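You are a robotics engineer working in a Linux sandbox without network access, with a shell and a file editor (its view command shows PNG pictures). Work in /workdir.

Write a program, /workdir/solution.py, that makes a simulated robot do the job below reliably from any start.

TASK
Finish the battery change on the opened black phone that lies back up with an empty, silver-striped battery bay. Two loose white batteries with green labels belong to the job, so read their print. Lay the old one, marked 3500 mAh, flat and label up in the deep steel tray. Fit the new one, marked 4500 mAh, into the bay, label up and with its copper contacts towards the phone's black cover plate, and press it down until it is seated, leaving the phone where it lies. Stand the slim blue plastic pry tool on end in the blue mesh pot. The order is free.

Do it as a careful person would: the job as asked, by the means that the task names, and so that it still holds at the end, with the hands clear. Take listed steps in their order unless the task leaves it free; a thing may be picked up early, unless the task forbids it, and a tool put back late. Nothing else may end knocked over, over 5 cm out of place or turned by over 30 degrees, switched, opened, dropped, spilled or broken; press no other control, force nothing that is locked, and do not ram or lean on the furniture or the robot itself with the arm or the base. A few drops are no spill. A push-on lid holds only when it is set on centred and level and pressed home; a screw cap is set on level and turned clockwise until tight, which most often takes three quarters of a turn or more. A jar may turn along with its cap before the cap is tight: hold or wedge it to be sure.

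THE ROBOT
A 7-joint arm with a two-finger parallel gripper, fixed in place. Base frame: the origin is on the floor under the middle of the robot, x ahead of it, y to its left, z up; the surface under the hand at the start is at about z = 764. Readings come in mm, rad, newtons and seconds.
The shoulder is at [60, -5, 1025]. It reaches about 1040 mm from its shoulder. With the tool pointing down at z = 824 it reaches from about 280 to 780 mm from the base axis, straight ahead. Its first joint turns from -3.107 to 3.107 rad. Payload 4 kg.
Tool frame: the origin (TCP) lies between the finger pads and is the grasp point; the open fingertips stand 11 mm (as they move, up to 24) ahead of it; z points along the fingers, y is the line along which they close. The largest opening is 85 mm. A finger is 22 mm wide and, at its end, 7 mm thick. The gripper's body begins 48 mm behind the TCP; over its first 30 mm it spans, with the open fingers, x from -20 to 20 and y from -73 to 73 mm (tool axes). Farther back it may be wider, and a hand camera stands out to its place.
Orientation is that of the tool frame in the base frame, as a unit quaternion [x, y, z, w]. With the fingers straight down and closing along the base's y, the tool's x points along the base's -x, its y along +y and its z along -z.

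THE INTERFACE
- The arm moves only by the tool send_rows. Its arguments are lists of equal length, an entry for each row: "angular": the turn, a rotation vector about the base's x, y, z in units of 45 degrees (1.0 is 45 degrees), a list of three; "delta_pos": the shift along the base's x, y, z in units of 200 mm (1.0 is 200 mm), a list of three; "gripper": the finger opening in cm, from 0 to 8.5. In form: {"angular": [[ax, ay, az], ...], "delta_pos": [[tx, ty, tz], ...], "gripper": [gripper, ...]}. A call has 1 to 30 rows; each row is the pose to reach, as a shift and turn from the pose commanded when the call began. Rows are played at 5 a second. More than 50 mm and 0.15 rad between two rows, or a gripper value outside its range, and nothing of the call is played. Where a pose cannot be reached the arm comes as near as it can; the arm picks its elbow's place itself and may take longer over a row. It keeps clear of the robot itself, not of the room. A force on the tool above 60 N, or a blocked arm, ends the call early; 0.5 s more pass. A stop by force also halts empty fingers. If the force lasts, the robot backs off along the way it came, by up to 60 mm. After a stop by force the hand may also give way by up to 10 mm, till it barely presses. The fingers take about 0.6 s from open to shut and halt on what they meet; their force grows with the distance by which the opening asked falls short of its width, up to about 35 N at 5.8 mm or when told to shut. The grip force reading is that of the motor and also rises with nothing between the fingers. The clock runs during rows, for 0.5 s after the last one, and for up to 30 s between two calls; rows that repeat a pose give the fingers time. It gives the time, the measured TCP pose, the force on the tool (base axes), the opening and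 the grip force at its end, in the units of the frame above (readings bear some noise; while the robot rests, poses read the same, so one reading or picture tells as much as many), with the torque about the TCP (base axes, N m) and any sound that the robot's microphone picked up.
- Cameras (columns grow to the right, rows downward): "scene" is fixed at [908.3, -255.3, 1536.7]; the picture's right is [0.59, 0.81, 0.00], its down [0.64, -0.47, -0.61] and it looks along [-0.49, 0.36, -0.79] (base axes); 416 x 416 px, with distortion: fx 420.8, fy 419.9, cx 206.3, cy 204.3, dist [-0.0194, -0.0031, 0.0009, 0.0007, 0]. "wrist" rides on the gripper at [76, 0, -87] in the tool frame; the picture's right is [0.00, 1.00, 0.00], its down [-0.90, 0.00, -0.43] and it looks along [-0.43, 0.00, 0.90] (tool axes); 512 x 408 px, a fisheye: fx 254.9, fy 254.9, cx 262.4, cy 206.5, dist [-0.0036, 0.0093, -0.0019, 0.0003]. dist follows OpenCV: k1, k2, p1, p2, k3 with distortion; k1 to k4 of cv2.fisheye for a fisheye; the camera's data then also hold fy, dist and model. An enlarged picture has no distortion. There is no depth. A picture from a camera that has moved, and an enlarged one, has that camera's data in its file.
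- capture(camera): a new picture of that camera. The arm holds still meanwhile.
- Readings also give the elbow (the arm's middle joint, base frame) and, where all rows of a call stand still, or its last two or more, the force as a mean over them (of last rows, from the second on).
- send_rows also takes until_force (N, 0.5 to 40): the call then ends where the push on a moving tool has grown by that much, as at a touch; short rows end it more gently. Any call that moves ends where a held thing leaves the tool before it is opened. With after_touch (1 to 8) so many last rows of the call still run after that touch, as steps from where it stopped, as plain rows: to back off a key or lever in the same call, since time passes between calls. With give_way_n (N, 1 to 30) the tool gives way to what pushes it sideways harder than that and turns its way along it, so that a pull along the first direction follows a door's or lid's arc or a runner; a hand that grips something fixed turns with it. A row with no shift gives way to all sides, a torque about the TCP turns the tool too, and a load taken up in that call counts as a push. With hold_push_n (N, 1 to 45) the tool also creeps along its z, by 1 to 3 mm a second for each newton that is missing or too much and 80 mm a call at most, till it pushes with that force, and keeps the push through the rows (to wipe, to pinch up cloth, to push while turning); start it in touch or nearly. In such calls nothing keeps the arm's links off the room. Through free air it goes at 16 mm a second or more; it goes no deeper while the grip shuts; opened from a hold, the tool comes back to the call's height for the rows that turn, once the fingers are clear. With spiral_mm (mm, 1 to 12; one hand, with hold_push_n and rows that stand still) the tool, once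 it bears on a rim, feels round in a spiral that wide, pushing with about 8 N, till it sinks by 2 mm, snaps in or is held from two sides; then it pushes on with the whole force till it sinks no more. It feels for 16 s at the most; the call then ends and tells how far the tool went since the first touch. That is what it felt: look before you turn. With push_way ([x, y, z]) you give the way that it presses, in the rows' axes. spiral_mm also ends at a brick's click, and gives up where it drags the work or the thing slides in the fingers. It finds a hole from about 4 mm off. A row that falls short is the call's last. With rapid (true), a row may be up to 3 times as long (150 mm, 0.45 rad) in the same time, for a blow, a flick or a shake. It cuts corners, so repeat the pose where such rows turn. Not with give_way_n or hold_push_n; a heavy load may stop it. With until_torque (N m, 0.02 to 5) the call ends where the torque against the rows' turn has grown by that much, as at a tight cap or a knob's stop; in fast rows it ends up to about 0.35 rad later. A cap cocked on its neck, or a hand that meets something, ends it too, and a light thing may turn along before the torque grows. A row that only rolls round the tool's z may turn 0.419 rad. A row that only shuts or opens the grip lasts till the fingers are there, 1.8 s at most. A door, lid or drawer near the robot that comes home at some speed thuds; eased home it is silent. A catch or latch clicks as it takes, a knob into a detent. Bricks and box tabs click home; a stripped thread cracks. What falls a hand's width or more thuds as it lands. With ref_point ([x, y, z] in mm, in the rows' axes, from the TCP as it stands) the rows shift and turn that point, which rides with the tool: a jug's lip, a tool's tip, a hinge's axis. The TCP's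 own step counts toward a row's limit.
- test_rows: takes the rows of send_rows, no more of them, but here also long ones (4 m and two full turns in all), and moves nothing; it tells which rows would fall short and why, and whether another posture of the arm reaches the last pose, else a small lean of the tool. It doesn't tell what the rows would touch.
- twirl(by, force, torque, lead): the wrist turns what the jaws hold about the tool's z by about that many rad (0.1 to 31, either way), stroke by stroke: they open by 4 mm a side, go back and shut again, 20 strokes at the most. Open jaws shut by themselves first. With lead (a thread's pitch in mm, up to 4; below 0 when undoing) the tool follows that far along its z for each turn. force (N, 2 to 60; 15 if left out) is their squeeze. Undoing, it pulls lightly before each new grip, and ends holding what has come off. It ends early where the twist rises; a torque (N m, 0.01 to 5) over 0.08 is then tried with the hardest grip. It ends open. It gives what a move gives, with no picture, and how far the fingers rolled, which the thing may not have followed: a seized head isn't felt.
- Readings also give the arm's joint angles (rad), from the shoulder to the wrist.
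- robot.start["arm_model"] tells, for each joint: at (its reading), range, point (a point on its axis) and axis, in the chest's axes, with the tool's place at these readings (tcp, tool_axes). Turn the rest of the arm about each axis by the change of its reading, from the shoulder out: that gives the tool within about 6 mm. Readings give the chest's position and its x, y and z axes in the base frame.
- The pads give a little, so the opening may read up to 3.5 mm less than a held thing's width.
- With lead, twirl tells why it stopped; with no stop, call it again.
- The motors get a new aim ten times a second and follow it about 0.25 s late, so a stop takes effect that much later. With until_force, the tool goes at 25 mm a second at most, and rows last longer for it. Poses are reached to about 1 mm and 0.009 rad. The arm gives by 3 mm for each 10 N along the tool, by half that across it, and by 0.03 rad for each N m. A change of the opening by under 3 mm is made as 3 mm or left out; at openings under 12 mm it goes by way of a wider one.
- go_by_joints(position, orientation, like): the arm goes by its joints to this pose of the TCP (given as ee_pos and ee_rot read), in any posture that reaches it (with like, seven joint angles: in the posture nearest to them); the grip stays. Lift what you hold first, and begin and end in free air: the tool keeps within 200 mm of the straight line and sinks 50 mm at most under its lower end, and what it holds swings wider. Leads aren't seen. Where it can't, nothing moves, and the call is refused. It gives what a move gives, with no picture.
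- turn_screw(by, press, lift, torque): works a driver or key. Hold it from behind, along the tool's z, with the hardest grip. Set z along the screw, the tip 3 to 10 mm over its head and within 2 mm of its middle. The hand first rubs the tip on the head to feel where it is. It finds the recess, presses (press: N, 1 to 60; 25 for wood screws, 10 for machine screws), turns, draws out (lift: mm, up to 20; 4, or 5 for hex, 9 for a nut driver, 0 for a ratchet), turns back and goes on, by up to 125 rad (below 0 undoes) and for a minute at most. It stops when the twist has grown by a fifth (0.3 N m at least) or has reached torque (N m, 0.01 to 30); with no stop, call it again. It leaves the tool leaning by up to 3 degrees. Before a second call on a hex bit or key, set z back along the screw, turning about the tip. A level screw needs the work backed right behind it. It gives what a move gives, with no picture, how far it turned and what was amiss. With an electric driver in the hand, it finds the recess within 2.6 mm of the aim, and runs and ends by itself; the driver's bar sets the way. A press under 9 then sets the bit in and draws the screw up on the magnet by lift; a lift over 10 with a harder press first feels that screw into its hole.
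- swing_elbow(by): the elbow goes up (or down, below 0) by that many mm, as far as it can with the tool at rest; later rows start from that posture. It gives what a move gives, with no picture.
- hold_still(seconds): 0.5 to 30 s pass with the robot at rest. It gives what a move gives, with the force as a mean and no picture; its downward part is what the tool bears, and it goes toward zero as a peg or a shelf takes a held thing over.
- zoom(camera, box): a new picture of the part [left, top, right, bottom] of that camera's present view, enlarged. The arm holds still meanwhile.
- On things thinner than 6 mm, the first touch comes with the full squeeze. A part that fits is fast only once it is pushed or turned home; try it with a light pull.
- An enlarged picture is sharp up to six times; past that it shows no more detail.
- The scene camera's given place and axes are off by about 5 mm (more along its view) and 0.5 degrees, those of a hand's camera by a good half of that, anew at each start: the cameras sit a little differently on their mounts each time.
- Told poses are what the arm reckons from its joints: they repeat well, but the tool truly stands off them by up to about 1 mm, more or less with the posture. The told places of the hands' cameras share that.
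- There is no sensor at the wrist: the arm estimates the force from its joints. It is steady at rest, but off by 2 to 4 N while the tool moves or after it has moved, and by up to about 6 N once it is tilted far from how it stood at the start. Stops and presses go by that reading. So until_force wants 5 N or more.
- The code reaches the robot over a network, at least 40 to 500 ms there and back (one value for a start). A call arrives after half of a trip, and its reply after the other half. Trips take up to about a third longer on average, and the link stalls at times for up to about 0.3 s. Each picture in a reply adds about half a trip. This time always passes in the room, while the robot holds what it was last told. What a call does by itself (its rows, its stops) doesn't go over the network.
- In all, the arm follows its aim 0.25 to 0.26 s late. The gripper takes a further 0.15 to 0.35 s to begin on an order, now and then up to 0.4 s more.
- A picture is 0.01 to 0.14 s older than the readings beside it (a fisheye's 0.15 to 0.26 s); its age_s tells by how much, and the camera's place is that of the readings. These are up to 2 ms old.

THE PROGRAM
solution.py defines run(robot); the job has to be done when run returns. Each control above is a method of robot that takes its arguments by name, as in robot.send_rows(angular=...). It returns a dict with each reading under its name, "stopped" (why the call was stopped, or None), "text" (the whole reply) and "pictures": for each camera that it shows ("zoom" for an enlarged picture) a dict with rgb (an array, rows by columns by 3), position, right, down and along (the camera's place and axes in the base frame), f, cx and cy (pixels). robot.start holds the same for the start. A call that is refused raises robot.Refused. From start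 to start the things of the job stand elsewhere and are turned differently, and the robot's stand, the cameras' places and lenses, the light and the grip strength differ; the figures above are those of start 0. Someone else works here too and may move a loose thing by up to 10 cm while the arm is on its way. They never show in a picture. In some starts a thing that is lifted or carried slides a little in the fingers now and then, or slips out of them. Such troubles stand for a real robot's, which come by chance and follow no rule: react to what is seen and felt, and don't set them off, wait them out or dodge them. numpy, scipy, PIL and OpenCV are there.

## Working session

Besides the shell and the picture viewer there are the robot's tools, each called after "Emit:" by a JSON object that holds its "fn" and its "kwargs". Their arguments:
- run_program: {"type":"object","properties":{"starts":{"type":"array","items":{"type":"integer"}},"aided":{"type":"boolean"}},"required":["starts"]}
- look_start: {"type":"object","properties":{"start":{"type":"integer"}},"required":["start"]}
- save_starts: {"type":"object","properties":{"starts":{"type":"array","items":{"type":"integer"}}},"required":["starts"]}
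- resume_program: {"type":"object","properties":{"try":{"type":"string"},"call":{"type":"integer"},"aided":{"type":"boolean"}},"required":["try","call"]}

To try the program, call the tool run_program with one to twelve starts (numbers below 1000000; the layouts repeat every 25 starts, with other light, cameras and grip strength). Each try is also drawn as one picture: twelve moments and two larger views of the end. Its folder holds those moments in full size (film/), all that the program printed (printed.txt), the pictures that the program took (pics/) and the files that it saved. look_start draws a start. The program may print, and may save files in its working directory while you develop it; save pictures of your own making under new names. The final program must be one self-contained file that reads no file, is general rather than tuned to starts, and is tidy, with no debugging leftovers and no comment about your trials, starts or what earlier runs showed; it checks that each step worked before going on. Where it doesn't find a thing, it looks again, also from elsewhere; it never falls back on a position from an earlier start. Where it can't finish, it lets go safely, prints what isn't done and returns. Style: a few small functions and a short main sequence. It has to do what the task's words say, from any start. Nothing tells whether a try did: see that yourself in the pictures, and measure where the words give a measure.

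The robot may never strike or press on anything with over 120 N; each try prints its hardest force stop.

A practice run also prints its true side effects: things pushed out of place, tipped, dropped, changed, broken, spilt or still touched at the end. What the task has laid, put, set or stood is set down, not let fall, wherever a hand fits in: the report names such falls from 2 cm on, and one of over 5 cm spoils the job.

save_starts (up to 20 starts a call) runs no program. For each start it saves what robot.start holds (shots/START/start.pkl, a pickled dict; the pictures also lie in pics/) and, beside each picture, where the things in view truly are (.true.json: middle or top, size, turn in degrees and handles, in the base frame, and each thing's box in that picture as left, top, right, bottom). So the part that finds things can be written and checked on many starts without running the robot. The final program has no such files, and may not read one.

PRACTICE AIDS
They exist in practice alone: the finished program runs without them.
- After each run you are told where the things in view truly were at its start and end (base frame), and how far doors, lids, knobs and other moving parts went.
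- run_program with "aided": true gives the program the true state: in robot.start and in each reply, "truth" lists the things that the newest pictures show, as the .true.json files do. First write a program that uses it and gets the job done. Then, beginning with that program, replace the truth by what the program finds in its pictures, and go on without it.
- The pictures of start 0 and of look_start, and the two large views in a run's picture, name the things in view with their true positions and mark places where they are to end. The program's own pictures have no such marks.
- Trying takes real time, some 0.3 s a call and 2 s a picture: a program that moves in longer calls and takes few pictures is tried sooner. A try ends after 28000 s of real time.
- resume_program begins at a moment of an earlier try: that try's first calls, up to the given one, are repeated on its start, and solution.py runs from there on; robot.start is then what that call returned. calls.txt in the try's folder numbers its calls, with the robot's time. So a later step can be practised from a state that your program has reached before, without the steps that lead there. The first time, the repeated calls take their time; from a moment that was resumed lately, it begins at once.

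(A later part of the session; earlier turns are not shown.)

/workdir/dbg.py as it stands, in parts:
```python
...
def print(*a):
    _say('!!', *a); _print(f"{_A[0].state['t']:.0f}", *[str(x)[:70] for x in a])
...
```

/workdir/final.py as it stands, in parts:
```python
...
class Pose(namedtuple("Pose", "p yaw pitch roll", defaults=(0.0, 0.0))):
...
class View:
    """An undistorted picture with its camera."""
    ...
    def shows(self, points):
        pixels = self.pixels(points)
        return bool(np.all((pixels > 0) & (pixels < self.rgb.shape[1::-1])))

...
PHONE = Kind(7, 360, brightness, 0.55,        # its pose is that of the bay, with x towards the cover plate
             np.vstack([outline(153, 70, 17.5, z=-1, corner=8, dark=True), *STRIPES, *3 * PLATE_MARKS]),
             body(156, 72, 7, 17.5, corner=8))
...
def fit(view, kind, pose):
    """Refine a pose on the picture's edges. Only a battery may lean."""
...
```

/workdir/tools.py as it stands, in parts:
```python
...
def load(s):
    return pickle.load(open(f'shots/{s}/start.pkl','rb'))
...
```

View /workdir/view/ends.png

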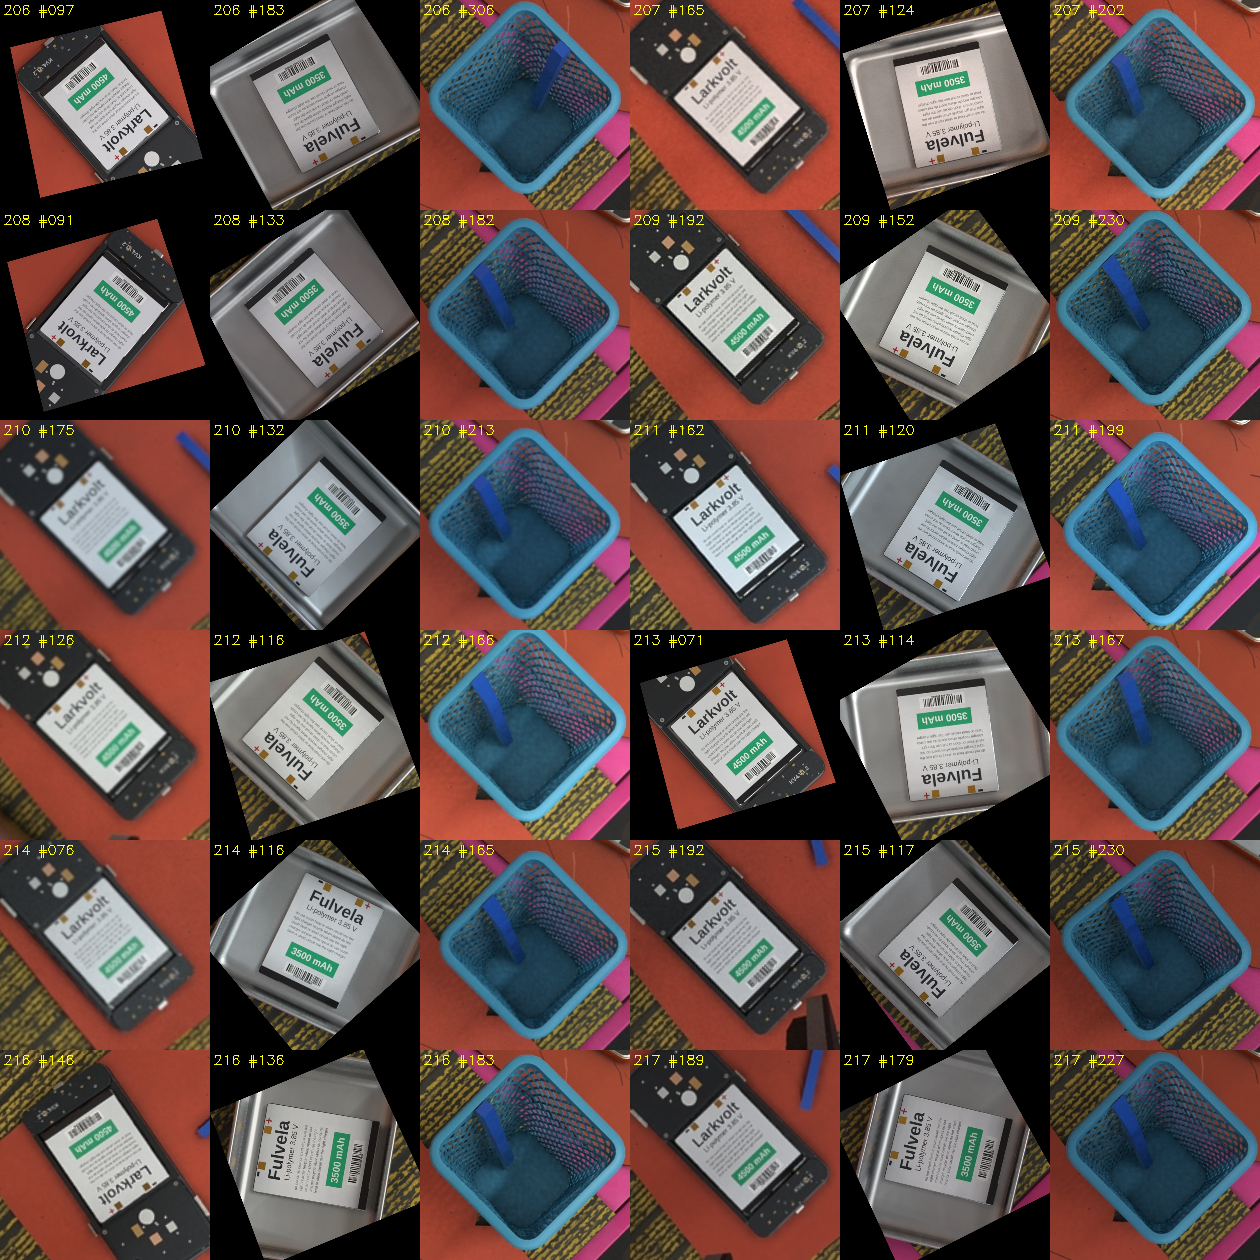

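```bash
cd /workdir && head -3 runs/044_start216/calls.txt | cut -c1-260; echo; for d in runs/043_* runs/044_*; do echo "$d snaps: $(grep -c -i snap $d/calls.txt) thuds: $(grep -c -i thud $d/calls.txt)"; grep -i 'left the tool' $d/calls.txt | cut -c1-200; done; echo; sed -n 20,100p runs/044_start216/calls.txt | cut -c1-170
```

```text
1 1.5 s send_rows
2 8.8 s go_by_joints
3 9.2 s test_rows

runs/043_start206 snaps: 0 thuds: 0
runs/043_start207 snaps: 0 thuds: 0
runs/043_start208 snaps: 0 thuds: 0
runs/043_start209 snaps: 0 thuds: 0
runs/043_start210 snaps: 0 thuds: 0
runs/043_start211 snaps: 0 thuds: 0
runs/044_start212 snaps: 0 thuds: 0
runs/044_start213 snaps: 0 thuds: 0
runs/044_start214 snaps: 0 thuds: 0
runs/044_start215 snaps: 0 thuds: 0
runs/044_start216 snaps: 0 thuds: 0
runs/044_start217 snaps: 0 thuds: 0

20 34.7 s test_rows
21 39.2 s send_rows
22 39.6 s zoom
23 40.2 s zoom
24 42.0 s test_rows
25 47.0 s send_rows
26 49.0 s send_rows
27 49.2 s zoom
28 51.9 s send_rows
29 53.5 s send_rows
30 55.1 s send_rows
31 57.6 s send_rows
32 59.0 s send_rows
33 61.6 s send_rows
34 62.1 s zoom
35 64.4 s send_rows
36 66.4 s send_rows
37 66.7 s zoom
38 68.5 s send_rows
39 74.6 s send_rows
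40 74.9 s zoom
41 77.3 s send_rows
42 77.6 s zoom
43 79.3 s send_rows
44 81.0 s send_rows
45 82.6 s send_rows
46 85.3 s send_rows
47 87.1 s send_rows
48 88.9 s send_rows
49 90.9 s send_rows
50 91.2 s test_rows
51 93.4 s send_rows
52 93.7 s zoom
53 94.3 s zoom
54 96.8 s send_rows
55 98.6 s send_rows
56 98.9 s zoom
57 101.8 s send_rows
58 103.2 s send_rows
59 105.4 s send_rows
60 107.0 s send_rows
61 108.6 s send_rows
62 110.3 s send_rows
63 111.9 s send_rows
64 113.5 s send_rows
65 115.1 s send_rows
66 116.8 s send_rows
67 118.4 s send_rows
68 120.0 s send_rows
69 121.7 s send_rows
70 123.3 s send_rows
71 124.9 s send_rows
72 126.9 s send_rows
73 128.9 s send_rows
74 129.2 s test_rows
75 131.2 s send_rows
76 131.6 s zoom
77 132.2 s zoom
78 133.2 s test_rows
79 135.2 s send_rows
80 135.5 s zoom
81 136.1 s zoom
82 137.6 s test_rows
83 143.0 s send_rows
84 145.1 s send_rows
85 145.3 s zoom
86 148.0 s send_rows
87 149.6 s send_rows
88 152.2 s send_rows
89 153.7 s send_rows
90 156.1 s send_rows
91 156.4 s zoom
92 158.8 s send_rows
93 160.8 s send_rows
94 161.1 s zoom
95 163.1 s send_rows
96 166.0 s send_rows
97 166.2 s zoom
98 168.3 s send_rows
99 168.6 s zoom
100 170.4 s send_rows
```

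```bash
cd /workdir && cat > phone_track.py <<'EOF'
import glob, json, numpy as np, cv2
exec(open('final.py').read())
d = 'runs/044_start216'
guess = None
for f in sorted(glob.glob(d + '/pics/*_zoom.json'))[:45]:
    j = json.load(open(f)); j['rgb'] = cv2.imread(f[:-4] + 'png')[..., ::-1]
    v = View(j)
    if not v.shows(np.array([[625, 101, 774.0]])):
        continue
    best = max((fit(v, PHONE, Pose(np.array([625 + dx, 101 + dy, 774.0]), yaw)) for dx in (0, 5) for dy in (0, 3) for yaw in (-145, -146)), key=lambda r: r.seen)
    print(f.split('/')[-1], np.round(best.pose.p, 1), round(best.pose.yaw, 1), round(best.seen, 2))
EOF
python phone_track.py
```

```text
006_zoom.json [623.  100.9 780.4] -145.5 0.8
012_zoom.json [623.9  98.4 780.4] -145.6 0.96
016_zoom.json [623.9  99.9 779.4] -145.6 0.87
019_zoom.json [625.4 100.3 777.9] -145.5 0.79
021_zoom.json [624.  101.4 778.7] -145.4 0.59
024_zoom.json [624.9  99.9 778. ] -145.4 0.74
028_zoom.json [624.6  99.8 778.8] -145.5 0.89
051_zoom.json [625.6 100.3 777.1] -145.5 0.53
053_zoom.json [626.  100.9 777.5] -145.5 0.44
066_zoom.json [624.  101.  783.4] -145.2 0.63
067_zoom.json [623.6 100.8 784.1] -145.3 0.36
071_zoom.json [625.3 100.3 776.9] -145.4 0.56
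095_zoom.json [628.4 102.  783.3] -145.3 0.65
097_zoom.json [627.7 101.6 784.7] -145.4 0.31
100_zoom.json [626.5 106.4 785.4] -144.5 0.55
135_zoom.json [624.3 102.5 781.2] -145.2 0.53
140_zoom.json [631.   96.  783.2] -146.2 0.51
143_zoom.json [633.1  90.3 791.7] -146.7 0.46
146_zoom.json [629.3 100.3 778.3] -145.7 0.61
182_zoom.json [632.7  91.5 789.2] -146.9 0.5
```

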